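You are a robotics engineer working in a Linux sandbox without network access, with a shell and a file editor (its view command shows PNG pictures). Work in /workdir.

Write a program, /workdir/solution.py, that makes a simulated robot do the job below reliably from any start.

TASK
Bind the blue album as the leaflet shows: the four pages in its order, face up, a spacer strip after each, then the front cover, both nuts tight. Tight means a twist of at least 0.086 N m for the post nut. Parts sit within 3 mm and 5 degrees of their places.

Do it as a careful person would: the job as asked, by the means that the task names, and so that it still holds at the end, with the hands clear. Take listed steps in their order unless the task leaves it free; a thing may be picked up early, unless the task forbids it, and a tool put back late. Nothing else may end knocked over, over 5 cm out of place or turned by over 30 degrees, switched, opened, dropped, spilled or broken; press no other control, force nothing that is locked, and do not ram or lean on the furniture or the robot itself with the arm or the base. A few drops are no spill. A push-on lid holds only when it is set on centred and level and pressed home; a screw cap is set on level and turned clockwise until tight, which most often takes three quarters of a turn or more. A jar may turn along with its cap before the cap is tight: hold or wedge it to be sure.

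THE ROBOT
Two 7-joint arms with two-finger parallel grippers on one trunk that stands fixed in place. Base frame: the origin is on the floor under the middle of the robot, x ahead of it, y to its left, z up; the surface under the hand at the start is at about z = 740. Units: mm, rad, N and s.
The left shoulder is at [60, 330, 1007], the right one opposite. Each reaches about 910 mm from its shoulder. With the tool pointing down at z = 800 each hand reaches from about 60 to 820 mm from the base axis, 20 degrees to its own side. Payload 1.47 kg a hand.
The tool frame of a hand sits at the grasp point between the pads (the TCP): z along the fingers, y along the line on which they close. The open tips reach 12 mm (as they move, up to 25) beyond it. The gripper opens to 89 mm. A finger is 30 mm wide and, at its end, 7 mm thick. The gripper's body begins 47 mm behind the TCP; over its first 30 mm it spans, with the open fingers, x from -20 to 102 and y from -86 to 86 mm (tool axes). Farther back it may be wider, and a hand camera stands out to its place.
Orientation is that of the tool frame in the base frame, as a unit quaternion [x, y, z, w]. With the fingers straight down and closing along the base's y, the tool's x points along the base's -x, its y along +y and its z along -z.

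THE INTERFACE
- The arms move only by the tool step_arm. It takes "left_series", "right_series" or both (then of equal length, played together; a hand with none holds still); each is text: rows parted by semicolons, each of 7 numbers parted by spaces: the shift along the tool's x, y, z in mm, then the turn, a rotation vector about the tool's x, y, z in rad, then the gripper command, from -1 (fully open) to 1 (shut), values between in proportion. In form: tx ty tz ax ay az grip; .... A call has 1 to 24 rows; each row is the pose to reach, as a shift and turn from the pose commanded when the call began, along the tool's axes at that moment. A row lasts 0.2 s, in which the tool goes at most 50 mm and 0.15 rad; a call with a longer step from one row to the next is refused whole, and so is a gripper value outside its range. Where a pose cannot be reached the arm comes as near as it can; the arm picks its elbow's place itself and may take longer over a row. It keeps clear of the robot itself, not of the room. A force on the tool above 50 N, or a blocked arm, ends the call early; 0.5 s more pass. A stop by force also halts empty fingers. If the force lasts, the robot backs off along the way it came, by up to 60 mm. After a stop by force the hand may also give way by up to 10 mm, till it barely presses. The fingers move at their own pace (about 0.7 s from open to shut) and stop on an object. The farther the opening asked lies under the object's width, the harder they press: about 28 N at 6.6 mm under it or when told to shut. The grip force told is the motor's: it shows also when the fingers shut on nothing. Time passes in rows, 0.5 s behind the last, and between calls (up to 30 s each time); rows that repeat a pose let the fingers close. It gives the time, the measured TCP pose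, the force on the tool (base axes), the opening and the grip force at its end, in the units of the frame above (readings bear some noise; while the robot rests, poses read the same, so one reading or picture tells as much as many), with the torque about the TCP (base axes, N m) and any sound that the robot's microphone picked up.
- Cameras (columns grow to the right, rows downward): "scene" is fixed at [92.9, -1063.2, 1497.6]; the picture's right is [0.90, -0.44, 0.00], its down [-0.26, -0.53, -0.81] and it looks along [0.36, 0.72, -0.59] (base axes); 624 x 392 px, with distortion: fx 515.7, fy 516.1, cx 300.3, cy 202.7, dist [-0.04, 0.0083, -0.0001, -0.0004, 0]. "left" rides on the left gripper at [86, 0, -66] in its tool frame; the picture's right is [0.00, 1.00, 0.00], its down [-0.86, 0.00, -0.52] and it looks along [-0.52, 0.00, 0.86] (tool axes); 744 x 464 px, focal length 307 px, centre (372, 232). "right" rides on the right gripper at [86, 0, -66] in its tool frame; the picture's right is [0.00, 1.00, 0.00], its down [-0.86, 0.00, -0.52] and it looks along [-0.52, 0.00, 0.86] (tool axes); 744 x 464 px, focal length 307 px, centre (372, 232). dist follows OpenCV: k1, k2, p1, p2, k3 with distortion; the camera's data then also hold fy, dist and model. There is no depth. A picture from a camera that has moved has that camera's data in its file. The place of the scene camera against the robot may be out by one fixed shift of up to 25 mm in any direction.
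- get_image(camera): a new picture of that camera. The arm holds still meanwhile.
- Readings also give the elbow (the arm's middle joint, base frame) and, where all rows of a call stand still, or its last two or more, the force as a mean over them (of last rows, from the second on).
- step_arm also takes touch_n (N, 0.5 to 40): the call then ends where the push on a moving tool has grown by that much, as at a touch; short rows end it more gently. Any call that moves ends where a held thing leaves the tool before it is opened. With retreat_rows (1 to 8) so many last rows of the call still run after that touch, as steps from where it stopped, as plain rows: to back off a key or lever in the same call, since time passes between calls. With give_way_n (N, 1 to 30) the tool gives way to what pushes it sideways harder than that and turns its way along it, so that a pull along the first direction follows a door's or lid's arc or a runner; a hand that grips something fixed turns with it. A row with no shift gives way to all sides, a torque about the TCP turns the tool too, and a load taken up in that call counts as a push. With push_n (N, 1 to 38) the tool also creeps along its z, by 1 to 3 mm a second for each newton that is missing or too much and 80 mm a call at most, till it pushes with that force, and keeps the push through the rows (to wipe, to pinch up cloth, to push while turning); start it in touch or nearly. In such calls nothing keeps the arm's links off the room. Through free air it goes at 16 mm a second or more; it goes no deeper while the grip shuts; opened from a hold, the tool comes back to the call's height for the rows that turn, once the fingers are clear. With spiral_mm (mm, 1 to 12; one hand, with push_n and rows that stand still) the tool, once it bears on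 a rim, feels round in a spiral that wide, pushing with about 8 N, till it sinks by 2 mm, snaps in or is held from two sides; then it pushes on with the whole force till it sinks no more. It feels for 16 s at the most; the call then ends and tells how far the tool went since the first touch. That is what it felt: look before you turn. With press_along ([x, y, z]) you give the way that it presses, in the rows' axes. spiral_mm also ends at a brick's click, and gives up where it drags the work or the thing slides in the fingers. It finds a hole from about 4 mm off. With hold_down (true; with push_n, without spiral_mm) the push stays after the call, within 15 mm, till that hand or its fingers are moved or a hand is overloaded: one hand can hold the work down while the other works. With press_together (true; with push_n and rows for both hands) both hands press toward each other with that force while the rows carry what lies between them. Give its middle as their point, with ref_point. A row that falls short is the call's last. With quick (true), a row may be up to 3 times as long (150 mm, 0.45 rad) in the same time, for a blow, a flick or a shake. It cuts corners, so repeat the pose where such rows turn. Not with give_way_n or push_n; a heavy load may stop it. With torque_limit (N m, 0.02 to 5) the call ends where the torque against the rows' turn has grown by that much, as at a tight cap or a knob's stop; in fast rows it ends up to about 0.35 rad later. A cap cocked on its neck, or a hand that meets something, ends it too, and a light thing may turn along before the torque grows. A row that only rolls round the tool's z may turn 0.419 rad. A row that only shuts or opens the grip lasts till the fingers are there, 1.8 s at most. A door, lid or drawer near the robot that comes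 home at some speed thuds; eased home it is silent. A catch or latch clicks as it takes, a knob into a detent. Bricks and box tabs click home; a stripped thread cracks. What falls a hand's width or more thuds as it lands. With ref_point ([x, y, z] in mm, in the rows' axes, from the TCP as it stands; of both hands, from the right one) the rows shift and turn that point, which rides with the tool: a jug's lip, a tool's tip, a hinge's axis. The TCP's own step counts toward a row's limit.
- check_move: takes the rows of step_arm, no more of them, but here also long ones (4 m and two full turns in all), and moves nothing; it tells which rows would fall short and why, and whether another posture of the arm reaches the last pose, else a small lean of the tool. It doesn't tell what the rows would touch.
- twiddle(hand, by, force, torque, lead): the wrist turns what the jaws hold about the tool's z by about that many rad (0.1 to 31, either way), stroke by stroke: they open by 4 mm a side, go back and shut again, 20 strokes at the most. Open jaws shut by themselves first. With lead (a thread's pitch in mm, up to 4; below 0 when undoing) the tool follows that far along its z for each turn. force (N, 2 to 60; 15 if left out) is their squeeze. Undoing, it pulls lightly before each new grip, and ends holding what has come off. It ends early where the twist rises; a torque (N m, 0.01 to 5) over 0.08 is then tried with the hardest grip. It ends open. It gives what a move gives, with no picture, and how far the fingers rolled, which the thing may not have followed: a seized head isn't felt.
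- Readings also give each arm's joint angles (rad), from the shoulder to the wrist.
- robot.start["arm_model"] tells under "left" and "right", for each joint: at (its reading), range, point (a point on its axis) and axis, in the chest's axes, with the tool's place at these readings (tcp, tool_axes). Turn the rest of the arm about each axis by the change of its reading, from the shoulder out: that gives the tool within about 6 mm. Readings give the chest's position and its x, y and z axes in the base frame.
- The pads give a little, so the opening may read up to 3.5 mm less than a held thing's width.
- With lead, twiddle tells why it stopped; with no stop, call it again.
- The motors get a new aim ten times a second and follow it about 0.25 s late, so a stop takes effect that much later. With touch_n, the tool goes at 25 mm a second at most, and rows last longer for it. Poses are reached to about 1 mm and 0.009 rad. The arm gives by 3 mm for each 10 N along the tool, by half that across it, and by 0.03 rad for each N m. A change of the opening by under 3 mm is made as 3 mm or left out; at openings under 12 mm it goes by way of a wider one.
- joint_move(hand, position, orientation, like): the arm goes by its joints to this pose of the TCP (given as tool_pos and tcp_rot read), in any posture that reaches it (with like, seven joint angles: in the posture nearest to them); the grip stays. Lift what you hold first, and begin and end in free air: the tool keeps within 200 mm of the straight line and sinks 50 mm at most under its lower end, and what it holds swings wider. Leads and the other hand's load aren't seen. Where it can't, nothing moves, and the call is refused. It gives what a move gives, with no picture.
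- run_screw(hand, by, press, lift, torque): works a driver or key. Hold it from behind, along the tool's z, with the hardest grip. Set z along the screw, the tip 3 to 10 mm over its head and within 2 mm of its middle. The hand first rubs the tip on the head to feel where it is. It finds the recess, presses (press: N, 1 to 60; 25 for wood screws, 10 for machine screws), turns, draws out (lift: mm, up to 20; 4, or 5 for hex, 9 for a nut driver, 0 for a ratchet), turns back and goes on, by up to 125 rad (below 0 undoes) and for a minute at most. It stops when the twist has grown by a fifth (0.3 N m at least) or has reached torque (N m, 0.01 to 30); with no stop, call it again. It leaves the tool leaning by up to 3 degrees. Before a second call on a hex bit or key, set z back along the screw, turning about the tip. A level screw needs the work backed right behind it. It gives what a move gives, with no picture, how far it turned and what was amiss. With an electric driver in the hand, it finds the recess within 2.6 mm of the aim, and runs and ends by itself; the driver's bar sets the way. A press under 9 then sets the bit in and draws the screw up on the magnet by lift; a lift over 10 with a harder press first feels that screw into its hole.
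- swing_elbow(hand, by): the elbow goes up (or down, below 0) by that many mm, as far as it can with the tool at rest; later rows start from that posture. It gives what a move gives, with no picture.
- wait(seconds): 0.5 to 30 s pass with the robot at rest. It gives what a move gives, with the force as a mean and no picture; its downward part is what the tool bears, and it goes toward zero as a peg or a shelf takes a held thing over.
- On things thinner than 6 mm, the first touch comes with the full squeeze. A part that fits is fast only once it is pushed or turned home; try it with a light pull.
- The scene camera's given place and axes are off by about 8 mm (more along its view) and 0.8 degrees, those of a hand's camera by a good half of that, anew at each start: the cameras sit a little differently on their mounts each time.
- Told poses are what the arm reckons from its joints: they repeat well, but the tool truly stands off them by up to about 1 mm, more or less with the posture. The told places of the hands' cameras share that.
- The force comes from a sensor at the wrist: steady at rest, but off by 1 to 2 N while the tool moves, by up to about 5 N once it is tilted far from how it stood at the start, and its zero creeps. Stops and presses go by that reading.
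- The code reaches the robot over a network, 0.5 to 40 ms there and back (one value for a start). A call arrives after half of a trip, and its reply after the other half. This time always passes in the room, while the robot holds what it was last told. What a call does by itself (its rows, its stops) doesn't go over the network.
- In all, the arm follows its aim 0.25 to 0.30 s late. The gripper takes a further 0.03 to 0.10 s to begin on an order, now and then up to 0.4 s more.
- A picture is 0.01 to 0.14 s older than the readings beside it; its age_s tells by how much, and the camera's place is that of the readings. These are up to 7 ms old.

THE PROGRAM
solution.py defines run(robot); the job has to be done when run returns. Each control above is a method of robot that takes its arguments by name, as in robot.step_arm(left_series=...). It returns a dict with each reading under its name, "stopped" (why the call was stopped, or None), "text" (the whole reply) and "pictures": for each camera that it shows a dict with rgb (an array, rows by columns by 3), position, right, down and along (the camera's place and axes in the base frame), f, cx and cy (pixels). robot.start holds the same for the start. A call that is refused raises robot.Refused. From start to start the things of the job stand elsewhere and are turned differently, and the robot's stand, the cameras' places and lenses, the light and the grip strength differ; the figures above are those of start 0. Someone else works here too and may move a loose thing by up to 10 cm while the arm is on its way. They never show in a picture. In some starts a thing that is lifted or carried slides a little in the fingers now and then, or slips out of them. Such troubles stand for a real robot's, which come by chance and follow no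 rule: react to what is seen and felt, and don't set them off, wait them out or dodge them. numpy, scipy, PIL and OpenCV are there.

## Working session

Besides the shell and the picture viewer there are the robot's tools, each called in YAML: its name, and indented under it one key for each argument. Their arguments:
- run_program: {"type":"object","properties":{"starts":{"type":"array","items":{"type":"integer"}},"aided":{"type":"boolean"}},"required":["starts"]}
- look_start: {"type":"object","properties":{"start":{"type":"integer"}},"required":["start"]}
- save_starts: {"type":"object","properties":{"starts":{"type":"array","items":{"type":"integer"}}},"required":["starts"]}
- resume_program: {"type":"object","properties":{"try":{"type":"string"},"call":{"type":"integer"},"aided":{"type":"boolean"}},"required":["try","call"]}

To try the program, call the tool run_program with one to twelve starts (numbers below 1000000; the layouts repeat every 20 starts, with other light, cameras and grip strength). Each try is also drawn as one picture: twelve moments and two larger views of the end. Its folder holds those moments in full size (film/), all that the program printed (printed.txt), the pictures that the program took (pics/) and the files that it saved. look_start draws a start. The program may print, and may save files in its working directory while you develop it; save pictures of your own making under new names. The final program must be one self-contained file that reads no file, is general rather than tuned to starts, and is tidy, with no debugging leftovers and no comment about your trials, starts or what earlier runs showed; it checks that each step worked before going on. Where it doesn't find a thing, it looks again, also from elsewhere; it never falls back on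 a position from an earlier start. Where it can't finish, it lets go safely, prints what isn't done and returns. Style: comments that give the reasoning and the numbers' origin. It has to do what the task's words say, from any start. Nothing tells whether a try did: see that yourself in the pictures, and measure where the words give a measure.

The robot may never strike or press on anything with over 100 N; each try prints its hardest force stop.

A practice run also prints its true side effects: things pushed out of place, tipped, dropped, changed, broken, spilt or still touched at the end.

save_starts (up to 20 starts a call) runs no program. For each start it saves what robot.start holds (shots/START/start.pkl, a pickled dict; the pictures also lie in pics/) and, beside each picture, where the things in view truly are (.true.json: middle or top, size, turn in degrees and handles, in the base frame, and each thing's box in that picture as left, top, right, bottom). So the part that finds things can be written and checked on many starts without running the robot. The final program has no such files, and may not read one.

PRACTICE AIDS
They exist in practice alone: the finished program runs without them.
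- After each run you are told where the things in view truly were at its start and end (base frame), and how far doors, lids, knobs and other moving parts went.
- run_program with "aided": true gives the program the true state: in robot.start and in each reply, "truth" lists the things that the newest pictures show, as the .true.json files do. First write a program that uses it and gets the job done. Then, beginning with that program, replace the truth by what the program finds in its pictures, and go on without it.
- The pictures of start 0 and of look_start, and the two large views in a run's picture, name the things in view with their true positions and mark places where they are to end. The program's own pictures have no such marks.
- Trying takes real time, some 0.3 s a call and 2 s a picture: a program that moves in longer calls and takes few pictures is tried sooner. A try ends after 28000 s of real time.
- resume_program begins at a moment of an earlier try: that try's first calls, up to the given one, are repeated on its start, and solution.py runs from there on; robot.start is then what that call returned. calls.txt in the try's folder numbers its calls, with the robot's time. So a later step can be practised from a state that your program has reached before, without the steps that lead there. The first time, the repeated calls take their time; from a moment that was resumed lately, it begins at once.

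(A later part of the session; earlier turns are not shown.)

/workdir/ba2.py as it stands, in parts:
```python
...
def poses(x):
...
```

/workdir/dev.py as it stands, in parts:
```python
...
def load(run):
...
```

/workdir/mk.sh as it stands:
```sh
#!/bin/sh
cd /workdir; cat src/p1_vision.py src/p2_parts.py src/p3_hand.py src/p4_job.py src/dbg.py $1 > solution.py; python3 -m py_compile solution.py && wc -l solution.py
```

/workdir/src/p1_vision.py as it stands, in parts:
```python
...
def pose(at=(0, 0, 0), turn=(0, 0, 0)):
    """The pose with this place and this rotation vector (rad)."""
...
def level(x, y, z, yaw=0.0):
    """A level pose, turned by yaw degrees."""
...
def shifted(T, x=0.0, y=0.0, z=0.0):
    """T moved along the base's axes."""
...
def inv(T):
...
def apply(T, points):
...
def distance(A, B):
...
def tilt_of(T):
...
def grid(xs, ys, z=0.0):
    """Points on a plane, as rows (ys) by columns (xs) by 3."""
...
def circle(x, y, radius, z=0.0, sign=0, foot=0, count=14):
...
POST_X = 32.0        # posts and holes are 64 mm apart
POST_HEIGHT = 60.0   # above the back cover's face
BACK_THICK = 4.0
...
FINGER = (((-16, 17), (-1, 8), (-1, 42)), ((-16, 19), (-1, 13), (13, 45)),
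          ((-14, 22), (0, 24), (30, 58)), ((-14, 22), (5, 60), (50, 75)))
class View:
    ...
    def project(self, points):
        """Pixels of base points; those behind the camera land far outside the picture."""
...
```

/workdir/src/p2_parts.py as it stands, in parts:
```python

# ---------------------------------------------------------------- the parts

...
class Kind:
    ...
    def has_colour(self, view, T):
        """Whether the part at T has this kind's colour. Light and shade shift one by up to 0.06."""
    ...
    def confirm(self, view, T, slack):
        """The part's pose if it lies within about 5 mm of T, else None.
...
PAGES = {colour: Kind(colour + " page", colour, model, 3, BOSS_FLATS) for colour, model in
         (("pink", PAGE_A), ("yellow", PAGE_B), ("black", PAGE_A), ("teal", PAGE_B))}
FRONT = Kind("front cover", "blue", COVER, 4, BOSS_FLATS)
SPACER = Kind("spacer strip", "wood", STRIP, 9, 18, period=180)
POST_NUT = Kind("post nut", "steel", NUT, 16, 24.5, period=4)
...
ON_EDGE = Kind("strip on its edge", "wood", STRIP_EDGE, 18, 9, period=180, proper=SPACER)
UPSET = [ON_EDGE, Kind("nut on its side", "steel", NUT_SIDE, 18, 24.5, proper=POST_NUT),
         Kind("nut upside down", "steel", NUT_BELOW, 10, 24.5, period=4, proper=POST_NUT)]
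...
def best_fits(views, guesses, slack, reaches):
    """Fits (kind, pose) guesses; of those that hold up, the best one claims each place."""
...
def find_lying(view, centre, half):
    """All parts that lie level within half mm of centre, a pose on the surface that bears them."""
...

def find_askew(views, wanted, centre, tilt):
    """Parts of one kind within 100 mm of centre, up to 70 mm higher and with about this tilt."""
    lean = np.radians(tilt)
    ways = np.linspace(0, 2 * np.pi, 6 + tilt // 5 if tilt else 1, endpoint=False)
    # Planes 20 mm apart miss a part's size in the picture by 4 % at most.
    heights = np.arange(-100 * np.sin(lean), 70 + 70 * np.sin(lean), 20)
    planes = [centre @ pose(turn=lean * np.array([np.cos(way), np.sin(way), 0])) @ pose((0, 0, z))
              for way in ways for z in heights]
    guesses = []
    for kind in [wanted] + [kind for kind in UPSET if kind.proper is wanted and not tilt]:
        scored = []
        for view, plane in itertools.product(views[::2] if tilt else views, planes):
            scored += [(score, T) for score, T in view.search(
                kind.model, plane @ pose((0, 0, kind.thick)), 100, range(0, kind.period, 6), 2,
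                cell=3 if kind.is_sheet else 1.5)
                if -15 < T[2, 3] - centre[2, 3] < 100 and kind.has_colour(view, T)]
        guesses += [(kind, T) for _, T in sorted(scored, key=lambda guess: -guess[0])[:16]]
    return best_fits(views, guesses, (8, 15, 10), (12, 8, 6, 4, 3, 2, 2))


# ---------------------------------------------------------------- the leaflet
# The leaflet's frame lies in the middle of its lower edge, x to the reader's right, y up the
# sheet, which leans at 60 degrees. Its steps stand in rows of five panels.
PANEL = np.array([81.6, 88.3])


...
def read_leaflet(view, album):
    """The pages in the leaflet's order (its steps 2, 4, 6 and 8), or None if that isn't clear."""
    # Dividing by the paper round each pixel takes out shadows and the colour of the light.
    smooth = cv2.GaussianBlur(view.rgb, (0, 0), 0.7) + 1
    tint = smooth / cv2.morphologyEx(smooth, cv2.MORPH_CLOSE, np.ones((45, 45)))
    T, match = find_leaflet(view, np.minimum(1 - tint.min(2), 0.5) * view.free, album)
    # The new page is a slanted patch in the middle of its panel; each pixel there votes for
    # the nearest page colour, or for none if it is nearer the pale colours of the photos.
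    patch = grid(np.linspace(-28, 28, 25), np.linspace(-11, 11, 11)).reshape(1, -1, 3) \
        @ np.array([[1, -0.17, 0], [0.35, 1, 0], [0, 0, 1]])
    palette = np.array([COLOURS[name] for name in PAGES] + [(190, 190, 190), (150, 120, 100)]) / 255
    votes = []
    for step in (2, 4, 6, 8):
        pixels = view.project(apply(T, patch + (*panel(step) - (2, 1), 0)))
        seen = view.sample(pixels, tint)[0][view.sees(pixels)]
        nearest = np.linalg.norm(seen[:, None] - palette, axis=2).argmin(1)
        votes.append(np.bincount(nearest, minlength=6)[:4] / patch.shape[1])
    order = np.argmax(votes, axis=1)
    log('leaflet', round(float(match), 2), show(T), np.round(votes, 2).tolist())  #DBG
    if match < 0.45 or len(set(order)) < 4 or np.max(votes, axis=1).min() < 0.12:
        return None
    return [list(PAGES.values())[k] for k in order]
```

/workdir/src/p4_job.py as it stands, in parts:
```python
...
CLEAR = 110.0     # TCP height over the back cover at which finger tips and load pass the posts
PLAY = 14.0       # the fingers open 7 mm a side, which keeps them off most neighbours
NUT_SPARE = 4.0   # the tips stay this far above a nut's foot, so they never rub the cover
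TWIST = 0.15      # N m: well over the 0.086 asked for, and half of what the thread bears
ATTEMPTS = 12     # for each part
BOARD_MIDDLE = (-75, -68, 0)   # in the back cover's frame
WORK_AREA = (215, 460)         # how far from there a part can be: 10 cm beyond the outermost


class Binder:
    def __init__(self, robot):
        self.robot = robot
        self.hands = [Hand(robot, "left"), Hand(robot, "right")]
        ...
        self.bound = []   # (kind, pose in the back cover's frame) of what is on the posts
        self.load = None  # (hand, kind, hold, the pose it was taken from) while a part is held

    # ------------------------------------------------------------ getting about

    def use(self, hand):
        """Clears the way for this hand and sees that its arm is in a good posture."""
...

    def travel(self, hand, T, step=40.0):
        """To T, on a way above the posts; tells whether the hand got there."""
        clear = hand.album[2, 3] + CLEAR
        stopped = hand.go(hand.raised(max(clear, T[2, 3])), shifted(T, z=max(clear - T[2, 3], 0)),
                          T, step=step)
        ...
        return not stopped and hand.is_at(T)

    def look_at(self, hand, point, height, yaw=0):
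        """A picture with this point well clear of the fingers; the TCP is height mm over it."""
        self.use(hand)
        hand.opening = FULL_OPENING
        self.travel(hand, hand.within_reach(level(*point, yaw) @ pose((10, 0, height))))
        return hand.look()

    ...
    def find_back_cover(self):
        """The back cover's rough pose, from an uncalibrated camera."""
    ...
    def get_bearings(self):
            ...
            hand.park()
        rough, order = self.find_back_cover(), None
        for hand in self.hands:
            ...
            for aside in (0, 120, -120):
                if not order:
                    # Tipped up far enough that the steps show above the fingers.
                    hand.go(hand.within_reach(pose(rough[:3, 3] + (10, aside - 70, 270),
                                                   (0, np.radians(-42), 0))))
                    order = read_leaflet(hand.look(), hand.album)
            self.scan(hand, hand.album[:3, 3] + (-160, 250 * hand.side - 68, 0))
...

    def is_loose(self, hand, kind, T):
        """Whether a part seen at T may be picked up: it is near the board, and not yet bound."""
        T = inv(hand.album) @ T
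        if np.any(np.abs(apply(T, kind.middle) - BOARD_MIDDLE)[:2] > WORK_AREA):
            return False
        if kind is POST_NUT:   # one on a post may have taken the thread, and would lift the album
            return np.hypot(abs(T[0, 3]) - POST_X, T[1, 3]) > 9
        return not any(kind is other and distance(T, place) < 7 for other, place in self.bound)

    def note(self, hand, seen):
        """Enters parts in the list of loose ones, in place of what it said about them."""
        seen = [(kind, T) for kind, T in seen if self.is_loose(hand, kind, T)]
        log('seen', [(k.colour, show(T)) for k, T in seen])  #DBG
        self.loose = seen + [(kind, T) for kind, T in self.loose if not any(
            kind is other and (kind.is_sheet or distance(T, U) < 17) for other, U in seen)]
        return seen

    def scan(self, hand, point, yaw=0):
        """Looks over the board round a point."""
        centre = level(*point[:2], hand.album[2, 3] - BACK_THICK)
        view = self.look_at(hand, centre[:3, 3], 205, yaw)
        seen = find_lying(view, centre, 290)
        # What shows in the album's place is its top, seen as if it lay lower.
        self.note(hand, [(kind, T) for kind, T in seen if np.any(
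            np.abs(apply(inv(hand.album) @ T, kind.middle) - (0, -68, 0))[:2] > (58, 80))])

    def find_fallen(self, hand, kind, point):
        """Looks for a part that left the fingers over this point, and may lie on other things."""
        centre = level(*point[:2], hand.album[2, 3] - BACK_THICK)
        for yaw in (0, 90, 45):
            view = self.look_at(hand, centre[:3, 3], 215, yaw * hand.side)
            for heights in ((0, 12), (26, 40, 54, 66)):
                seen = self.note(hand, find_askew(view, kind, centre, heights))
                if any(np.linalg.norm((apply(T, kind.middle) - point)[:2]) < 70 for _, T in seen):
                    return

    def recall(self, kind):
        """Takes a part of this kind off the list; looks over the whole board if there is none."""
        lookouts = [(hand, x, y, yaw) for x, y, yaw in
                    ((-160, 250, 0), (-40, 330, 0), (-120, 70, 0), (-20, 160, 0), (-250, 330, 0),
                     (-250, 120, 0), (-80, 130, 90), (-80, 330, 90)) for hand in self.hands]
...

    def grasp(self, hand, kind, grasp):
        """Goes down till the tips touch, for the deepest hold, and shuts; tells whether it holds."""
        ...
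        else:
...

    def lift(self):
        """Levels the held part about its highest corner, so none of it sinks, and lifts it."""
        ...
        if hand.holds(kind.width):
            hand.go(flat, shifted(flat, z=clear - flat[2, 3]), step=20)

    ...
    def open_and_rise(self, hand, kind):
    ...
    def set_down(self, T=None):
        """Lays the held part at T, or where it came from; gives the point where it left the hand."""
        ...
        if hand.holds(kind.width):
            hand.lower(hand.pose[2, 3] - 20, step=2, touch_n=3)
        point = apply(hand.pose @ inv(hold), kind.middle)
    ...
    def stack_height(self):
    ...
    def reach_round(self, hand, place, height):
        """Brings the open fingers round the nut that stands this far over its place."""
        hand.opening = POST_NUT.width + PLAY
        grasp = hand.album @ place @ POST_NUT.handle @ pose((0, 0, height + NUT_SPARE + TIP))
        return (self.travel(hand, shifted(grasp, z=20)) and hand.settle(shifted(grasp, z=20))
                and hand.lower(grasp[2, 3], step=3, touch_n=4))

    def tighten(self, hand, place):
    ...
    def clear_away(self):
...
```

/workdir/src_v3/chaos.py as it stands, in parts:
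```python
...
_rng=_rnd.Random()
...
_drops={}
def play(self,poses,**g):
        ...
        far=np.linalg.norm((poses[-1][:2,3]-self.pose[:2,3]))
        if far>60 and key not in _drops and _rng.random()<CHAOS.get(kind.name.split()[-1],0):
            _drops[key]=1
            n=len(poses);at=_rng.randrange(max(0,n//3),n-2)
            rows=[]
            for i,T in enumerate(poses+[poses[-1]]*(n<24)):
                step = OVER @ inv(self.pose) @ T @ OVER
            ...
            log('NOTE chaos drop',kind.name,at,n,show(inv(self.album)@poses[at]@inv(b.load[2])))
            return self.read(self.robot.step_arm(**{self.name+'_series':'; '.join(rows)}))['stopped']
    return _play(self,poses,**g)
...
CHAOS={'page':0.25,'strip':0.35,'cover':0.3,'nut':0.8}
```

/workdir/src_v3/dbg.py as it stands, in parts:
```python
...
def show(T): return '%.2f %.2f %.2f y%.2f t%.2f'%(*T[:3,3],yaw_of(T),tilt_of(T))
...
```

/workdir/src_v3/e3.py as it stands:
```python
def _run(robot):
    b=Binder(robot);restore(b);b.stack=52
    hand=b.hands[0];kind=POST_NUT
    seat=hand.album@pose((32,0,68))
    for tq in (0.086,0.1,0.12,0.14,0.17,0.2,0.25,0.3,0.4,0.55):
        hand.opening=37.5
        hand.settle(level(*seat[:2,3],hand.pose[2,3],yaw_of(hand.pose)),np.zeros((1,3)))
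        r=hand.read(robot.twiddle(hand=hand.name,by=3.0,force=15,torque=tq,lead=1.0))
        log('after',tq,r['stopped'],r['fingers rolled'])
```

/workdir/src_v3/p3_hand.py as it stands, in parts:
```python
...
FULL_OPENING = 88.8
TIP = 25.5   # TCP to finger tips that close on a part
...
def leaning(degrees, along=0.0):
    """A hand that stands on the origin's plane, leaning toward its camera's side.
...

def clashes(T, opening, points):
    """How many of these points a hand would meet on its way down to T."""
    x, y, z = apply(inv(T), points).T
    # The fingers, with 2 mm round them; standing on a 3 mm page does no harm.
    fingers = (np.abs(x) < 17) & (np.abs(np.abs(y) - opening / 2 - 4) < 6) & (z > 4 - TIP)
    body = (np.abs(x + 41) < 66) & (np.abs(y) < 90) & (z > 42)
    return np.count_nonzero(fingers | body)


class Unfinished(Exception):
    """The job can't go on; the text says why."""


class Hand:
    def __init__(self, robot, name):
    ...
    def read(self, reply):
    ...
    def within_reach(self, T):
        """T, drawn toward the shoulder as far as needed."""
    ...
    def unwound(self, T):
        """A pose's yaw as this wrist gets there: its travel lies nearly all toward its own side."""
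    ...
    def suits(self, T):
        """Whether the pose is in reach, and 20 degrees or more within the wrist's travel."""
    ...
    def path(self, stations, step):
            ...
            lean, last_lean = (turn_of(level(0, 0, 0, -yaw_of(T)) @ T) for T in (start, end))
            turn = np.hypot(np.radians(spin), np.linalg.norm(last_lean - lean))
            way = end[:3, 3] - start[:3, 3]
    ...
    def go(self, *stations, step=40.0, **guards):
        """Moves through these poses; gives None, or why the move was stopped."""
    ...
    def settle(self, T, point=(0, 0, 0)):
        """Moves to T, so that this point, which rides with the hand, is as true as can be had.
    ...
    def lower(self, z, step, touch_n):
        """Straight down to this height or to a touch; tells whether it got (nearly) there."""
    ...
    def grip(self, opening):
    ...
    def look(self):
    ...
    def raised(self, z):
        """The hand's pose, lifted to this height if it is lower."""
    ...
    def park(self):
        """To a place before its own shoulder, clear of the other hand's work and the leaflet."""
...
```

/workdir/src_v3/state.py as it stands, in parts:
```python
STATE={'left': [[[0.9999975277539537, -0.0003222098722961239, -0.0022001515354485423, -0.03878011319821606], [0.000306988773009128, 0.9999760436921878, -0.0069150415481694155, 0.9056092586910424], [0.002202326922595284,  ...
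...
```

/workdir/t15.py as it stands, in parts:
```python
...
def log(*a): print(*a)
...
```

```bash
cd /workdir; cat > ed.py <<'E'
def edit(p,pairs):
    s=open(p).read()
    for a,b in pairs:
        assert s.count(a)==1,(s.count(a),a)
        s=s.replace(a,b)
    open(p,'w').write(s)
def between(p,a,b,new):
    s=open(p).read();assert s.count(a)==1,(a,s.count(a));i=s.index(a);j=s.index(b,i) if b else len(s)
    open(p,'w').write(s[:i]+new+s[j:])
E
python3 - <<'E'
from ed import *
between('src/p2_parts.py','def find_askew','# ------------------------------------------------------------','''def find_askew(views, wanted, centre, tilt):
    """Parts of one kind within 100 mm of centre, up to 70 mm higher, tilted by tilt +- 15 degrees."""
    lean = np.radians(tilt)
    ways = np.linspace(0, 2 * np.pi, 6 + tilt // 5 if tilt else 1, endpoint=False)
    # Planes 20 mm apart miss a part's size in the picture by 4 % at most.
    heights = np.arange(-100 * np.sin(lean), 70 + 70 * np.sin(lean), 20)
    planes = [centre @ pose(turn=lean * np.array([np.cos(way), np.sin(way), 0])) @ pose((0, 0, z))
              for way in ways for z in heights]
    kinds = [wanted] + [kind for kind in UPSET if kind.proper is wanted and not tilt]
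    guesses = []
    for kind, view in itertools.product(kinds, views[::2] if tilt else views):
        scored = [(score, T) for plane in planes for score, T in view.search(
            kind.model, plane @ pose((0, 0, kind.thick)), 100, range(0, kind.period, 6), 3,
            cell=3 if kind.is_sheet else 1.5)
            if -15 < T[2, 3] - centre[2, 3] < 100 and kind.has_colour(view, T)]
        spots = []   # each thing turns up in many planes: two guesses a spot in the picture will do
        for _, T in sorted(scored, key=lambda guess: -guess[0]):
            spot = view.project(apply(T, kind.middle))
            if len(spots) < 8 and sum(np.linalg.norm(spot - other) < 15 for other in spots) < 2:
                spots.append(spot)
                guesses.append((kind, T))
    return best_fits(views, guesses, (8, 15, 10), (12, 8, 6, 4, 3, 2, 2))


''')
between('src/p3_hand.py','def clashes','class Unfinished','''def clashes(T, opening, points):
    """How many of these points a hand would meet, or have in its camera's way, on its way down to T."""
    x, y, z = apply(inv(T), points).T
    outward = np.abs(y) - opening / 2
    met = (np.abs(x + 41) < 66) & (np.abs(y) < 90) & (z > 42)   # the body and the camera
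    met |= (np.abs(x + 49) < 37) & (np.abs(y) < 14) & (z > -1.4 * x - 28)   # the line of sight
    for (front, back), (inner, outer), (start, _) in FINGER:
        # With 1 mm to spare; standing on a 3 mm page does no harm.
        met |= ((front - 1 < -x) & (-x < back + 1) & (inner - 1 < outward) & (outward < outer + 2)
                & (z > max(start - 2, 4) - TIP))
    return np.count_nonzero(met)


''')
edit('src/p3_hand.py',[
("turn = np.hypot(np.radians(spin), np.linalg.norm(last_lean - lean))","turn = abs(np.radians(spin)) + np.linalg.norm(last_lean - lean)"),
])
edit('src/p2_parts.py',[
('''    """The pages in the leaflet's order (its steps 2, 4, 6 and 8), or None if that isn't clear."""''',
 '''    """The leaflet's pose and the pages in its order (steps 2, 4, 6, 8); None if that isn't clear."""'''),
("    return [list(PAGES.values())[k] for k in order]","    return T, [list(PAGES.values())[k] for k in order]"),
])
P='src/p4_job.py'
edit(P,[
('''ATTEMPTS = 12     # for each part
BOARD_MIDDLE = (-75, -68, 0)   # in the back cover's frame
WORK_AREA = (215, 460)         # how far from there a part can be: 10 cm beyond the outermost
''','''ATTEMPTS = 15     # for each part
# In the back cover's frame: the board measures 330 by 780 mm and is 9 mm thick. A part can lie
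# up to 10 cm beyond the outermost places on it.
BOARD_MIDDLE = np.array([-75, -68, -BACK_THICK])
WORK_AREA = (215, 460)
# What a hand must keep off besides the parts: the posts, the 6 mm blocks at the cover's corners,
# and the board, taken 2 mm low as the heights seen err.
FIXTURES = np.vstack([circle(x, 0, 3, POST_HEIGHT)[:, :3] for x in (-POST_X, POST_X)]
                     + [grid(np.linspace(x, x + 28, 6), np.linspace(y, y + 28, 6), 2).reshape(-1, 3)
                        for x in (-67, 39) for y in (-157, -7)]
                     + [grid(range(-165, 166, 8), range(-390, 391, 8), -2).reshape(-1, 3) + BOARD_MIDDLE])
'''),
('''        self.load = None  # (hand, kind, hold, the pose it was taken from) while a part is held
''','''        self.load = None  # (hand, kind, hold, the pose it was taken from) while a part is held
        self.leaflet = None
        self.misses = 0   # how often in a row picking up has failed
'''),
('''    def travel(self, hand, T, step=40.0):
        """To T, on a way above the posts; tells whether the hand got there."""
        clear = hand.album[2, 3] + CLEAR
''','''    def travel(self, hand, T, opening=0, step=40.0):
        """To T with this opening, on a way above the posts; tells whether the hand got there."""
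        clear = hand.album[2, 3] + CLEAR
        if opening != hand.opening and hand.pose[2, 3] < clear - 10:
            hand.go(hand.raised(clear))   # fingers that open beside the album can hook it
        hand.opening = opening
'''),
('''        hand.opening = FULL_OPENING
        self.travel(hand, hand.within_reach(level(*point, yaw) @ pose((10, 0, height))))
''','''        self.travel(hand, hand.within_reach(level(*point, yaw) @ pose((10, 0, height))), FULL_OPENING)
'''),
("rough, order = self.find_back_cover(), None","rough, reading = self.find_back_cover(), None"),
("                if not order:\n                    # Tipped","                if not reading:\n                    # Tipped"),
("order = read_leaflet(","reading = read_leaflet("),
('''        if not order:
            raise Unfinished("the leaflet couldn't be read")
''','''        if not reading:
            raise Unfinished("the leaflet couldn't be read")
        self.leaflet, order = reading
'''),
('''        hand.opening = POST_NUT.width + PLAY
        grasp = hand.album @ place @ POST_NUT.handle @ pose((0, 0, height + NUT_SPARE + TIP))
        return (self.travel(hand, shifted(grasp, z=20)) and hand.settle(shifted(grasp, z=20))
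''','''        grasp = hand.album @ place @ POST_NUT.handle @ pose((0, 0, height + NUT_SPARE + TIP))
        over = shifted(grasp, z=20)
        return (self.travel(hand, over, POST_NUT.width + PLAY) and hand.settle(over)
'''),
])
between(P,'    def is_loose','    def grasp(self','''    def is_loose(self, hand, kind, T):
        """Whether a part seen at T may be picked up: it can lie there, and isn't bound yet."""
        T = inv(hand.album) @ T
        middle, foot = apply(T, kind.middle), apply(T, kind.corners - (0, 0, kind.thick))[:, 2].min()
        highest = POST_HEIGHT + 10 if off_album(middle) < 30 else 20   # else it would float
        if np.any(np.abs(middle - BOARD_MIDDLE)[:2] > WORK_AREA) or not -22 < foot < highest:
            return False
        if kind is POST_NUT:   # one on a post may have taken the thread, and would lift the album
            return np.hypot(abs(T[0, 3]) - POST_X, T[1, 3]) > 9
        return not any(kind is other and distance(T, place) < 7 for other, place in self.bound)

    def note(self, hand, seen):
        """Enters parts in the list of loose ones, in place of what it said; gives the new ones."""
        def same(kind, T, parts):
            return any(kind.proper is other.proper and (kind.is_sheet or distance(T, U) < 17)
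                       for other, U in parts)

        seen = [(kind, T) for kind, T in seen if self.is_loose(hand, kind, T)]
        log('seen', [(k.name, show(T)) for k, T in seen])  #DBG
        new = [kind for kind, T in seen if not same(kind, T, self.loose)]
        self.loose = seen + [part for part in self.loose if not same(*part, seen)]
        return new

    def scan(self, hand, point, yaw=0):
        """Looks for parts that lie flat on the board round a point; gives the kinds newly seen."""
        centre = level(*point[:2], hand.album[2, 3] - BACK_THICK)
        view = self.look_at(hand, centre[:3, 3], 205, yaw)
        # What shows in the album's place is its top, seen as if it lay lower.
        return self.note(hand, [(kind, T) for kind, T in find_lying(view, centre, 290)
                                if off_album(apply(inv(hand.album) @ T, kind.middle))])

    def find_fallen(self, hand, kind, point):
        """Looks from four sides for a part near this point that may lie any way, and on anything."""
        centre = level(*point[:2], hand.album[2, 3] - BACK_THICK)
        views = [self.look_at(hand, centre[:3, 3], 215, yaw * hand.side) for yaw in (0, 85, 170, 255)]
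        return any(self.note(hand, find_askew(views, kind.proper, centre, tilt)) for tilt in (0, 22, 46))

    def search(self, kind):
        """Looks over the board, one view a step: from above first, then from all sides."""
        for (x, y, yaw), hand in itertools.product(
                ((-160, 250, 0), (-40, 330, 0), (-120, 70, 0), (-250, 330, 0), (-80, 130, 90)), self.hands):
            yield self.scan(hand, hand.album[:3, 3] + (x, y * hand.side - 68, 0), yaw * hand.side)
        for y, x, hand in itertools.product((90, 250, 400), (0, -170), self.hands):
            yield self.find_fallen(hand, kind, hand.album[:3, 3] + (x, y * hand.side - 68, 0))
        raise Unfinished(f"no {kind.name} was found")

    def recall(self, wanted):
        """Takes a part off the list, searching for one if need be; gives how it lies, and its pose."""
        search = self.search(wanted)
        while not any(kind.proper is wanted for kind, _ in self.loose):
            next(search)
        # The newest goes first, unless another has fallen on other things and is in their way.
        index = max((T[2, 3] - kind.thick > self.hands[0].album[2, 3], -n)
                    for n, (kind, T) in enumerate(self.loose) if kind.proper is wanted)[1]
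        return self.loose.pop(-index)

    # ------------------------------------------------------------ picking up

    def obstacles(self, hand):
        """Points on the tops of everything about."""
        things = self.loose + [(kind, hand.album @ place) for kind, place in self.bound]
        return np.vstack([apply(T, kind.top) for kind, T in things] + [
            apply(hand.album, FIXTURES),
            apply(self.leaflet, grid(range(-210, 211, 12), range(0, 300, 12)).reshape(-1, 3))])

    def plan(self, kind, T, places, leans, alongs):
        """The best way to take the part at T to one of these places (given for each hand).

        Gives the clashes, the hand, the part's pose, the hold and the place. A strip or nut looks
        the same when turned, so its pose is turned to suit the wrist.
        """
        options = [((np.inf,), None, None, None, None)]
        step = 60 if kind.is_sheet else max(kind.period, 30)
        for hand in self.hands:
            points = self.obstacles(hand)
            for turn, lean, along, place in itertools.product(range(0, 360, step), leans, alongs, places(hand)):
                turned = level(0, 0, 0, turn)
                part, handle = (T, kind.handle @ turned) if kind.is_sheet else (T @ turned, kind.handle)
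                hold = handle @ leaning(lean, along)
                ends = part @ hold, hand.album @ place @ hold
                if all(hand.suits(shifted(E, z=hand.album[2, 3] + CLEAR - E[2, 3])) for E in ends):
                    cost = (clashes(ends[0], kind.width + PLAY, points) // 3, abs(along), abs(lean),
                            -hand.side * T[1, 3], sum(abs(hand.unwound(E)) for E in ends))
                    options.append((cost, hand, part, hold, place))
        cost, *way = min(options, key=lambda option: option[0])
        log('cost', cost[:3])  #DBG
        return cost[0], *way

    def free_spots(self, hand, kind):
        """Places for a part where the board is clearest, within the reach of both arms.

        An upset nut is turned by 70 degrees: on its side it then falls upright (from 38 degrees
        on), and upside down it falls on its side. The wrist leans outward, away from the album.
        """
        taken = apply(inv(hand.album), self.obstacles(hand))
        taken = taken[taken[:, 2] > -BACK_THICK, :2]
        spots = [(x, y) for x in (-150, -180) for y in range(-380, 250, 20)
                 if -130 < hand.side * apply(hand.album, (x, y, 0))[1] < 260]
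        spot = max(spots, key=lambda spot: np.linalg.norm(taken - spot, axis=1).min())
        if kind is not kind.proper:
            return [level(*spot, 20, 90 * hand.side) @ pose(turn=(0, np.radians(70), 0))]
        return [level(*spot, kind.thick - BACK_THICK, yaw) @ pose(-kind.middle)
                for yaw in ((0,) if kind.is_sheet else (0, 180))]

    def fetch(self, wanted, place):
        """One try at picking up a part, or at laying it better first; tells whether it is held."""
        kind, T = self.recall(wanted)
        if self.misses < 2 and kind is not ON_EDGE:
            if kind is wanted:
                # Leaning about the line of closing draws the wrist back, which lengthens the reach.
                clash, hand, part, hold, _ = self.plan(
                    kind, T, lambda hand: [place], (0,) if kind is POST_NUT else (0, 7, 14),
                    (0, -20, 20) if kind is SPACER else (0,))
                if not clash:
                    return self.pick_up(kind, hand, part, hold)
            # Any hold will do to lay it aside.
            slide = {SPACER: 20, POST_NUT: 4}.get(wanted, 0)
            clash, hand, part, hold, spot = self.plan(
                kind, T, lambda hand: self.free_spots(hand, kind), (0, -22, 22) if kind is wanted else (20,),
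                {slide * n for n in range(-2, 3)})
            if not clash:
                log('NOTE relay', kind.name, show(T), show(spot))  #DBG
                if self.pick_up(kind, hand, part, hold):
                    self.find_fallen(hand, kind, self.set_down(hand.album @ spot))
                return False
        self.drag(kind, T)
        return False

    def drag(self, kind, T):
        """Draws a part clear of the album under the shut finger tips; a strip on its edge topples."""
        self.misses = 0
        middle = apply(T, kind.middle)
        local = apply(inv(self.hands[0].album), middle)
        away = (middle - apply(self.hands[0].album, FRONT.middle))[:2] * (1 if off_album(local) else -1)
        if kind is ON_EDGE:
            away = T[:2, 1] * (T[:2, 1] @ away)
        away = np.append(away / np.linalg.norm(away), 0)
        options = []
        for hand in self.hands:
            points = self.obstacles(hand)
            for yaw, out in itertools.product(range(0, 360, 15), (0, 5, 10)):
                press = level(*(middle + out * away), yaw) @ pose((0, 0, TIP))
                if hand.suits(shifted(press, z=hand.album[2, 3] + CLEAR - press[2, 3])):
                    options.append(((clashes(press, 0, points) // 3, out, -hand.side * middle[1],
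                                     -abs(press[:3, 0] @ away)), hand, press))
        if not options:
            raise Unfinished(f"the {kind.name} is out of reach")
        cost, hand, press = min(options, key=lambda option: option[0])
        log('NOTE drag', kind.name, show(T), hand.name, show(press), away, cost)  #DBG
        self.use(hand)
        if self.travel(hand, shifted(press, z=75)):
            hand.lower(press[2, 3] + 12, step=10, touch_n=4)
            hand.lower(hand.album[2, 3] + TIP - 12, step=2, touch_n=3)
            log('pressed', show(hand.pose), hand.force)  #DBG
            hand.go(shifted(hand.pose, *(45 * away)), step=4, push_n=3)
            log('dragged', show(hand.pose), hand.force)  #DBG
        self.find_fallen(hand, kind, middle + 30 * away)

    def pick_up(self, kind, hand, T, hold):
        log('FETCH', kind.name, hand.name, show(T), 'hold', show(hold))  #DBG
        self.use(hand)
        self.misses += 1
        point = apply(T, kind.middle)
        askew = tilt_of(T) > 1.5 or T[2, 3] > hand.album[2, 3] + kind.thick
        # Two looks on the way down, as someone may move the part meanwhile.
        for height in (85, 22):
            over = shifted(T @ hold, z=height)
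            if height < 50:
                hand.grip(kind.width + PLAY)
            if not (hand.settle(over) if height < 50 else self.travel(hand, over, FULL_OPENING)):
                log('NOTE not there', show(over), show(hand.pose))  #DBG
                self.loose.append((kind, T))
                hand.park()
                return False
            T = kind.confirm(hand.look(), T, (5, 2, 3) if askew else (5, 1, 1))
            if T is None or not self.is_loose(hand, kind, T):
                if askew or kind not in self.scan(hand, point):
                    self.find_fallen(hand, kind, point)
                return False
        if self.grasp(hand, kind, T @ hold):
            self.load, self.misses = (hand, kind, inv(T) @ hand.pose, T), 0
            self.lift()
            return True
        self.open_and_rise(hand, kind)
        self.find_fallen(hand, kind, point)
        return False

''')
edit(P,[
('''class Binder:
''','''def off_album(point):
    """How far a point, given in the back cover's frame, lies outside the cover's outline."""
    return np.linalg.norm(point[:2] - np.clip(point[:2], *FRONT.corners[[0, -1], :2]))


class Binder:
'''),
('''        if kind is POST_NUT:
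            hand.settle(grasp @ pose((0, 0, NUT_SPARE)))''','''        if kind is POST_NUT and tilt_of(grasp) < 10:
            hand.settle(grasp @ pose((0, 0, NUT_SPARE)))'''),
('''            hand.go(flat, shifted(flat, z=clear - flat[2, 3]), step=20)''',
 '''            hand.go(flat if kind.is_sheet else hand.raised(clear - 30), shifted(flat, z=clear - flat[2, 3]), step=20)'''),
("            hand.lower(hand.pose[2, 3] - 20, step=2, touch_n=3)","            hand.lower(hand.pose[2, 3] - 40, step=2, touch_n=3)"),
])
edit('src/chaos.py',[
("        if far>60 and key not in _drops and _rng.random()<CHAOS.get(kind.name.split()[-1],0):",
 "        if far>60 and key not in _drops and (_drops.__setitem__(key,1) or _rng.random()<CHAOS.get(kind.name.split()[-1],0)):"),
("            n=len(poses);at=_rng.randrange(max(0,n//3),n-2)\n","            n=len(poses);at=_rng.randrange(max(0,n//3),n-2);poses=poses[:at+3]\n"),
("enumerate(poses+[poses[-1]]*(n<24))","enumerate(poses)"),
("            return self.read(self.robot.step_arm(**{self.name+'_series':'; '.join(rows)}))['stopped']",
 "            self.read(self.robot.step_arm(**{self.name+'_series':'; '.join(rows)}));return 'dropped'"),
])
E
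sed -i 's/self.travel(hand, shifted(\(.*\)), step=25)/self.travel(hand, shifted(\1), step=25)/' src/p4_job.py; grep -n 'self.travel(' src/p4_job.py; ./mk.sh src/chaos.py; python3 t15.py side inv tip s100 2>&1 | grep -v '  fit' | cut -c1-250
```

```text
119:        self.travel(hand, hand.within_reach(level(*point, yaw) @ pose((10, 0, height))), FULL_OPENING)
316:        if self.travel(hand, shifted(press, z=75)):
335:            if not (hand.settle(over) if height < 50 else self.travel(hand, over, FULL_OPENING)):
407:            self.travel(hand, shifted((origin if T is None else T) @ hold, z=15), step=25)
421:        if not (hand.holds(kind.width) and self.travel(hand, shifted(above, z=18) @ hold, step=25)
523:        return (self.travel(hand, over, POST_NUT.width + PLAY) and hand.settle(over)
1375 solution.py
== side
0 2.6s [('post nut', '567.77 68.78 819.98 yaw -0.00 tilt 3.17'), ('nut on its side', '493.73 144.86 767.20 yaw -79.91 tilt 5.24')]
16 1.7s [('post nut', '567.80 68.76 819.90 yaw 0.28 tilt 3.54'), ('post nut', '471.36 13.24 745.98 yaw 0.36 tilt 20.93')]
32 2.6s [('post nut', '567.79 68.76 819.90 yaw -0.30 tilt 4.22'), ('post nut', '471.74 -12.10 747.07 yaw 0.06 tilt 26.86')]
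48 3.5s [('post nut', '567.88 69.12 819.10 yaw -3.16 tilt 46.88'), ('post nut', '471.47 -11.45 749.35 yaw 2.93 tilt 36.30')]
== inv
0 1.4s [('nut upside down', '497.09 207.78 757.06 yaw -0.00 tilt 1.82')]
16 0.5s []
32 1.1s [('post nut', '648.57 68.31 782.41 yaw 1.68 tilt 27.48')]
48 1.6s [('post nut', '621.40 175.72 731.76 yaw -5.54 tilt 58.02'), ('post nut', '626.96 214.75 744.10 yaw -2.41 tilt 51.42')]
== tip
0 4.7s [('post nut', '434.98 -154.31 765.85 yaw 0.00 tilt 44.66')]
16 1.7s []
32 2.8s [('post nut', '434.93 -154.29 765.85 yaw -2.15 tilt 45.32'), ('post nut', '583.06 -75.90 808.89 yaw 0.03 tilt 18.14')]
48 3.6s [('post nut', '434.87 -154.26 765.85 yaw -3.17 tilt 45.80')]
== s100
0 3.3s [('spacer strip', '529.68 -137.40 762.32 yaw 0.83 tilt 0.14'), ('strip on its edge', '649.20 -19.81 812.73 yaw 91.08 tilt 13.08')]
16 11.2s [('spacer strip', '529.61 -137.35 762.40 yaw 1.12 tilt 0.37')]
32 22.6s [('spacer strip', '529.68 -137.40 762.32 yaw 0.82 tilt 0.30')]
48 29.1s [('spacer strip', '529.67 -137.42 762.30 yaw 0.87 tilt 0.37')]
```

```bash
cd /workdir; cat > mkstate.py <<'E'
import sys,re
from dev import *
# usage: mkstate.py run n_bound 'python statement(s) using b, hand'
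D=load(sys.argv[1]);txt=open(glob.glob(f'/workdir/runs/{sys.argv[1]}*/dbg.txt')[0]).read()
m=re.search(r'leaflet [\d.]+ (\S+) (\S+) (\S+) y(\S+)',txt).groups()
open('/workdir/src/state.py','w').write('STATE='+repr({k:[np.array(a).tolist() for a in v] for k,v in D['hands'].items()})+f'''
def _run(robot):
    b=Binder(robot);left,right=b.hands
    for h in b.hands: h.mount,h.cast,h.album=map(np.array,STATE[h.name])
    b.leaflet=level({m[0]},{m[1]},{m[2]},{m[3]})@pose(turn=(np.radians(60),0,0))
    for k in [PAGES['pink'],SPACER,PAGES['yellow'],SPACER,PAGES['black'],SPACER,PAGES['teal'],SPACER,FRONT][:{sys.argv[2]}]:
        b.bound.append((k,pose((0,0,b.stack_height()+k.thick))))
    try:
        {sys.argv[3]}
        print('done')
    except Unfinished as e: print(e)
    b.clear_away()
''')
E
python3 mkstate.py 020_start105 9 'b.find_fallen(left,POST_NUT,np.array([517,169,850.]));b.tighten=lambda *a:1/0;b.fasten(32)'; sed -i 's/except Unfinished as e/except (Unfinished,ZeroDivisionError) as e/' mkstate.py src/state.py; sed -i 's/^    b.clear_away()/    b.load=None/' mkstate.py src/state.py; ./mk.sh src/state.py
```

```text
1363 solution.py
```

resume_program:
  try: "020_start105"
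  call: 292

```text
start 105: the program ran to its end; ended at 607 s after 68 calls; force stops 0; side effects: mini cap0 is still touched; picture: runs/021_start105/film.png
truly, at the start (base frame, mm): pink page middle [335.0, -114.0, 755.0], turned -88.0 degrees; spacer strip middle [335.0, -245.0, 753.0], turned -87.0 degrees; yellow page middle [490.0, 316.0, 755.0], turned -93.0 degrees; spacer strip middle [335.0, 445.0, 753.0], turned -92.0 degrees; black page middle [490.0, -114.0, 755.0], turned -92.0 degrees; spacer strip middle [490.0, -245.0, 753.0], turned -93.0 degrees; teal page middle [335.0, 316.0, 755.0], turned -87.0 degrees; spacer strip middle [499.0, 429.0, 753.0], turned 79.0 degrees; front cover middle [322.0, 100.0, 755.0], turned -92.0 degrees; post nut middle [398.0, -13.0, 757.0], turned -90.0 degrees; post nut middle [398.0, 213.0, 757.0], turned -90.0 degrees; grey project board middle [410.0, 100.0, 747.0], turned -90.0 degrees; back cover middle [485.0, 100.0, 781.0], turned -90.0 degrees; album leaflet middle [745.0, 57.0, 873.0], turned -75.0 degrees
truly, at the end (base frame, mm): pink page middle [485.0, 102.0, 759.0], turned -90.0 degrees; yellow page middle [485.0, 101.0, 770.0], turned -90.0 degrees; black page middle [484.0, 102.0, 782.0], turned -90.0 degrees; teal page middle [484.0, 101.0, 794.0], turned -90.0 degrees; front cover middle [485.0, 101.0, 806.0], turned -89.0 degrees; post nut middle [516.0, 169.0, 819.0], turned -90.0 degrees; post nut middle [306.0, -109.0, 761.0], turned -180.0 degrees; back cover middle [485.0, 101.0, 781.0], turned -90.0 degrees; grey project board middle [410.0, 100.0, 747.0], turned -90.0 degrees; album leaflet middle [745.0, 57.0, 873.0], turned -75.0 degrees
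division by zero
```

```bash
cd /workdir; ls; wc -l src/*; grep -v EXTRA runs/021_start105/dbg.txt | cut -c1-220 | tail -80
```

```text
__pycache__
a1.py
a2.py
a3.py
a4.py
a5.py
ba.py
ba2.py
base.py
cal7.pkl
dev.py
ed.py
ex1.py
ex2.py
ex3.py
good_019.py
mk.sh
mkstate.py
mont.py
mount1.pkl
o1.py
o2.py
o3.py
o4.py
o9.pkl
pics
poses1.pkl
runs
shots
solution.py
src
src_v1
src_v2
src_v3
start0
summ.py
t1.py
t10.py
t11.py
t12.py
t13.py
t14.py
t15.py
t2.py
t3.py
t4.py
t5.py
t6.py
t7.py
t8.py
t9.py
tab.py
v
v1.py
v2.py
v3.py
v4.py
   24 src/chaos.py
   36 src/dbg.py
    8 src/e1.py
   22 src/e2.py
    9 src/e3.py
   48 src/exp.py
  312 src/p1_vision.py
  190 src/p2_parts.py
  199 src/p3_hand.py
  614 src/p4_job.py
    4 src/st10.py
   12 src/state.py
    8 src/x.py
 1486 total
[8 p3 477s]   fit nut on its side 0.56 488.74 98.91 794.30 y-88.44 t15.90 [True, False, True, True]
[8 p3 477s]   fit nut on its side 0.61 486.43 200.38 829.48 y-87.60 t21.25 [True, True, True, True]
[8 p3 477s]   fit nut on its side 0.61 504.04 200.82 825.65 y-175.18 t6.67 [True, True, True, True]
[8 p3 477s]   fit nut on its side 0.65 497.83 205.95 764.38 y114.30 t2.15 [True, True, True, True]
[8 p3 477s]   fit nut on its side 0.58 495.54 185.90 807.59 y88.47 t12.92 [True, True, True, False]
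[8 p3 477s]   fit nut on its side 0.62 491.76 86.73 783.19 y-153.22 t13.29 [False, False, True, True]
[8 p3 477s]   fit nut on its side 0.57 517.38 184.89 811.32 y86.70 t25.71 [True, True, True, True]
[8 p3 477s]   fit nut on its side 0.65 488.71 101.15 806.15 y86.98 t34.85 [True, False, True, True]
[8 p3 477s]   fit nut upside down 1.0 496.95 207.63 759.36 y-0.00 t0.41 [True, True, True, True]
[8 p3 477s]   fit nut upside down 0.6 497.61 199.87 776.34 y-0.00 t5.70 [True, True, True, True]
[8 p3 477s]   fit nut upside down 1.0 496.95 207.63 759.35 y-0.00 t0.41 [True, True, True, True]
[8 p3 477s]   fit nut upside down 1.0 496.95 207.63 759.35 y-0.00 t0.41 [True, True, True, True]
[8 p3 477s]   fit nut upside down 0.56 503.35 202.84 778.42 y0.00 t4.63 [True, True, True, True]
[8 p3 477s]   fit nut upside down 0.67 499.45 209.52 772.05 y0.00 t5.28 [True, True, True, True]
[8 p3 477s]   fit nut upside down 1.0 496.95 207.63 759.36 y-0.00 t0.41 [True, True, True, True]
[8 p3 477s] seen [('nut upside down', '496.95 207.63 759.36 y-0.00 t0.41')]
[12 p4 491s] confirm post nut 0.33 519.61 167.97 823.72 y0.00 t0.00 False
[12 p4 491s] cost (np.int64(0), 0, 20)
[12 p4 491s] NOTE relay nut upside down 496.95 207.63 759.36 y-0.00 t0.41 -180.00 -280.00 20.00 y90.00 t70.00
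[12 p4 491s] FETCH nut upside down left 496.95 207.63 759.36 y-120.00 t0.41 hold -10.59 0.00 19.09 y0.00 t20.00
[15 p5 500s] confirm nut upside down 0.96 497.17 207.92 759.76 y-120.00 t0.39 True
[20 p6 504s] confirm nut upside down 0.88 497.76 208.62 759.74 y-120.00 t0.39 True
[22 p6 508s] down -0.28 0.03 -1.68 y-0.12 t0.18 [-0.2  0.4  0.2]
[23 p6 508s] grip 24.4 -0.26 0.11 -0.83 y-0.12 t0.18 [-0.6  1.2  2.5]
[34 p7 540s] joint_move left 0 [-1.84  1.05  2.16  2.37 -0.81  1.55 -2.46]
[45 p10 568s]   fit post nut 1.0 398.13 -12.87 764.58 y-0.00 t1.81 [np.True_, np.True_, np.True_, False]
[45 p10 568s]   fit post nut 1.0 398.11 -12.91 764.66 y-0.00 t1.79 [np.True_, np.True_, np.True_, False]
[45 p10 568s]   fit post nut 0.63 395.38 -90.98 754.07 y0.00 t8.71 [np.True_, np.True_, np.True_, np.True_]
[45 p10 568s]   fit post nut 1.0 398.13 -12.87 764.58 y-0.00 t1.81 [np.True_, np.True_, np.True_, False]
[45 p10 568s]   fit post nut 0.82 396.84 -14.95 768.10 y-0.00 t0.75 [np.True_, np.True_, np.True_, False]
[45 p10 568s]   fit post nut 0.66 270.68 -41.13 751.39 y0.00 t9.28 [np.True_, np.True_, np.True_, np.True_]
[45 p10 568s]   fit post nut 1.0 398.13 -12.87 764.58 y-0.00 t1.81 [np.True_, np.True_, np.True_, False]
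[45 p10 568s]   fit post nut 1.0 398.11 -12.91 764.66 y-0.00 t1.79 [np.True_, np.True_, np.True_, False]
[45 p10 568s]   fit post nut 0.7 271.71 -14.33 751.83 y-0.00 t9.25 [np.True_, np.True_, np.True_, np.True_]
[45 p10 568s]   fit post nut 0.6 286.02 -28.65 788.80 y0.00 t2.39 [np.True_, np.True_, np.True_, np.True_]
[45 p10 568s]   fit post nut 0.65 310.00 -96.20 796.72 y-0.00 t8.67 [np.True_, np.True_, np.True_, np.False_]
[45 p10 568s]   fit post nut 0.62 270.71 -39.66 749.87 y-0.00 t0.84 [np.True_, np.True_, np.True_, np.True_]
[45 p10 568s]   fit post nut 0.67 271.08 -14.23 751.74 y-0.00 t7.27 [np.True_, np.True_, np.True_, np.True_]
[45 p10 568s]   fit nut on its side 0.94 306.72 -110.86 766.75 y88.48 t2.79 [True, True, True, True]
[45 p10 568s]   fit nut on its side 0.61 298.79 -111.33 788.93 y89.94 t20.79 [True, True, True, True]
[45 p10 568s]   fit nut on its side 0.66 384.81 -35.33 823.54 y-1.24 t15.79 [True, True, True, True]
[45 p10 568s]   fit nut on its side 0.93 306.74 -110.86 766.76 y88.46 t3.08 [True, True, True, True]
[45 p10 568s]   fit nut on its side 0.56 304.48 -116.31 783.53 y86.23 t7.84 [True, True, True, True]
[45 p10 568s]   fit nut on its side 0.6 399.28 -8.26 802.26 y179.53 t17.49 [True, False, True, False]
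[45 p10 568s]   fit nut on its side 0.6 312.51 -112.20 785.31 y88.09 t17.93 [True, True, True, True]
[45 p10 568s]   fit nut on its side 0.94 306.80 -110.87 766.85 y88.43 t3.66 [True, True, True, True]
[45 p10 568s]   fit nut on its side 0.59 393.14 -35.00 812.92 y-1.55 t15.00 [True, True, True, True]
[45 p10 568s]   fit nut on its side 0.61 326.12 -112.63 780.14 y89.49 t22.09 [True, True, True, True]
[45 p10 568s]   fit nut on its side 0.59 372.85 -17.43 771.25 y-90.00 t4.88 [True, True, True, True]
[45 p10 568s]   fit nut on its side 0.94 306.75 -110.85 766.81 y89.69 t2.56 [True, True, True, True]
[45 p10 568s]   fit nut on its side 0.6 319.65 -99.55 813.12 y87.41 t9.56 [True, True, True, True]
[45 p10 568s]   fit nut upside down 0.7 398.12 -12.89 764.62 y-0.00 t1.73 [True, True, True, False]
[45 p10 568s]   fit nut upside down 0.7 398.15 -12.83 764.50 y-0.00 t1.76 [True, True, True, False]
[45 p10 568s]   fit nut upside down 0.7 398.12 -12.90 764.63 y-0.00 t1.74 [True, True, True, False]
[45 p10 568s]   fit nut upside down 0.7 398.13 -12.89 764.61 y-0.00 t1.74 [True, True, True, False]
[45 p10 568s]   fit nut upside down 0.7 398.15 -12.83 764.50 y-0.00 t1.75 [True, True, True, False]
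[45 p10 568s]   fit nut upside down 0.61 306.91 -107.30 763.43 y0.00 t39.82 [True, True, True, True]
[45 p10 568s]   fit nut upside down 0.61 306.58 -110.21 761.69 y-0.00 t24.85 [True, True, True, True]
[45 p10 568s] seen [('post nut', '398.13 -12.87 764.58 y-0.00 t1.81'), ('nut on its side', '306.75 -110.85 766.81 y89.69 t2.56')]
[45 p10 568s] cost (np.int64(0), 0, 0)
[45 p10 568s] FETCH post nut right 398.13 -12.87 764.58 y-0.00 t1.81 hold 0.00 0.00 9.50 y0.00 t0.00
[49 p11 585s] confirm post nut 1.0 397.18 -13.05 764.68 y-0.00 t1.81 True
[54 p12 589s] confirm post nut 1.0 397.31 -13.02 764.75 y0.00 t1.76 True
[60 p12 596s] down -0.07 0.54 3.65 y-0.12 t0.07 [ 0.3  0.5 -0.7]
[61 p12 597s] grip 24.4 -0.23 0.56 4.95 y-0.12 t0.07 [ 0.2  0.6 -0.6]
[64 p13 602s] in hand [0.93] -0.74 0.08 14.95 y-0.12 t0.08 was -0.23 0.56 14.45 y-0.12 t0.07
[67 p13 606s] work 0 3 3.3 31.75 0.39 72.71 y-0.02 t0.08 [ 1.   0.2 -0.5]
[68 p13 607s] nut on 3.3 [1.3 0.2 0. ]
[68 p13 607s] END 9.620578208
```

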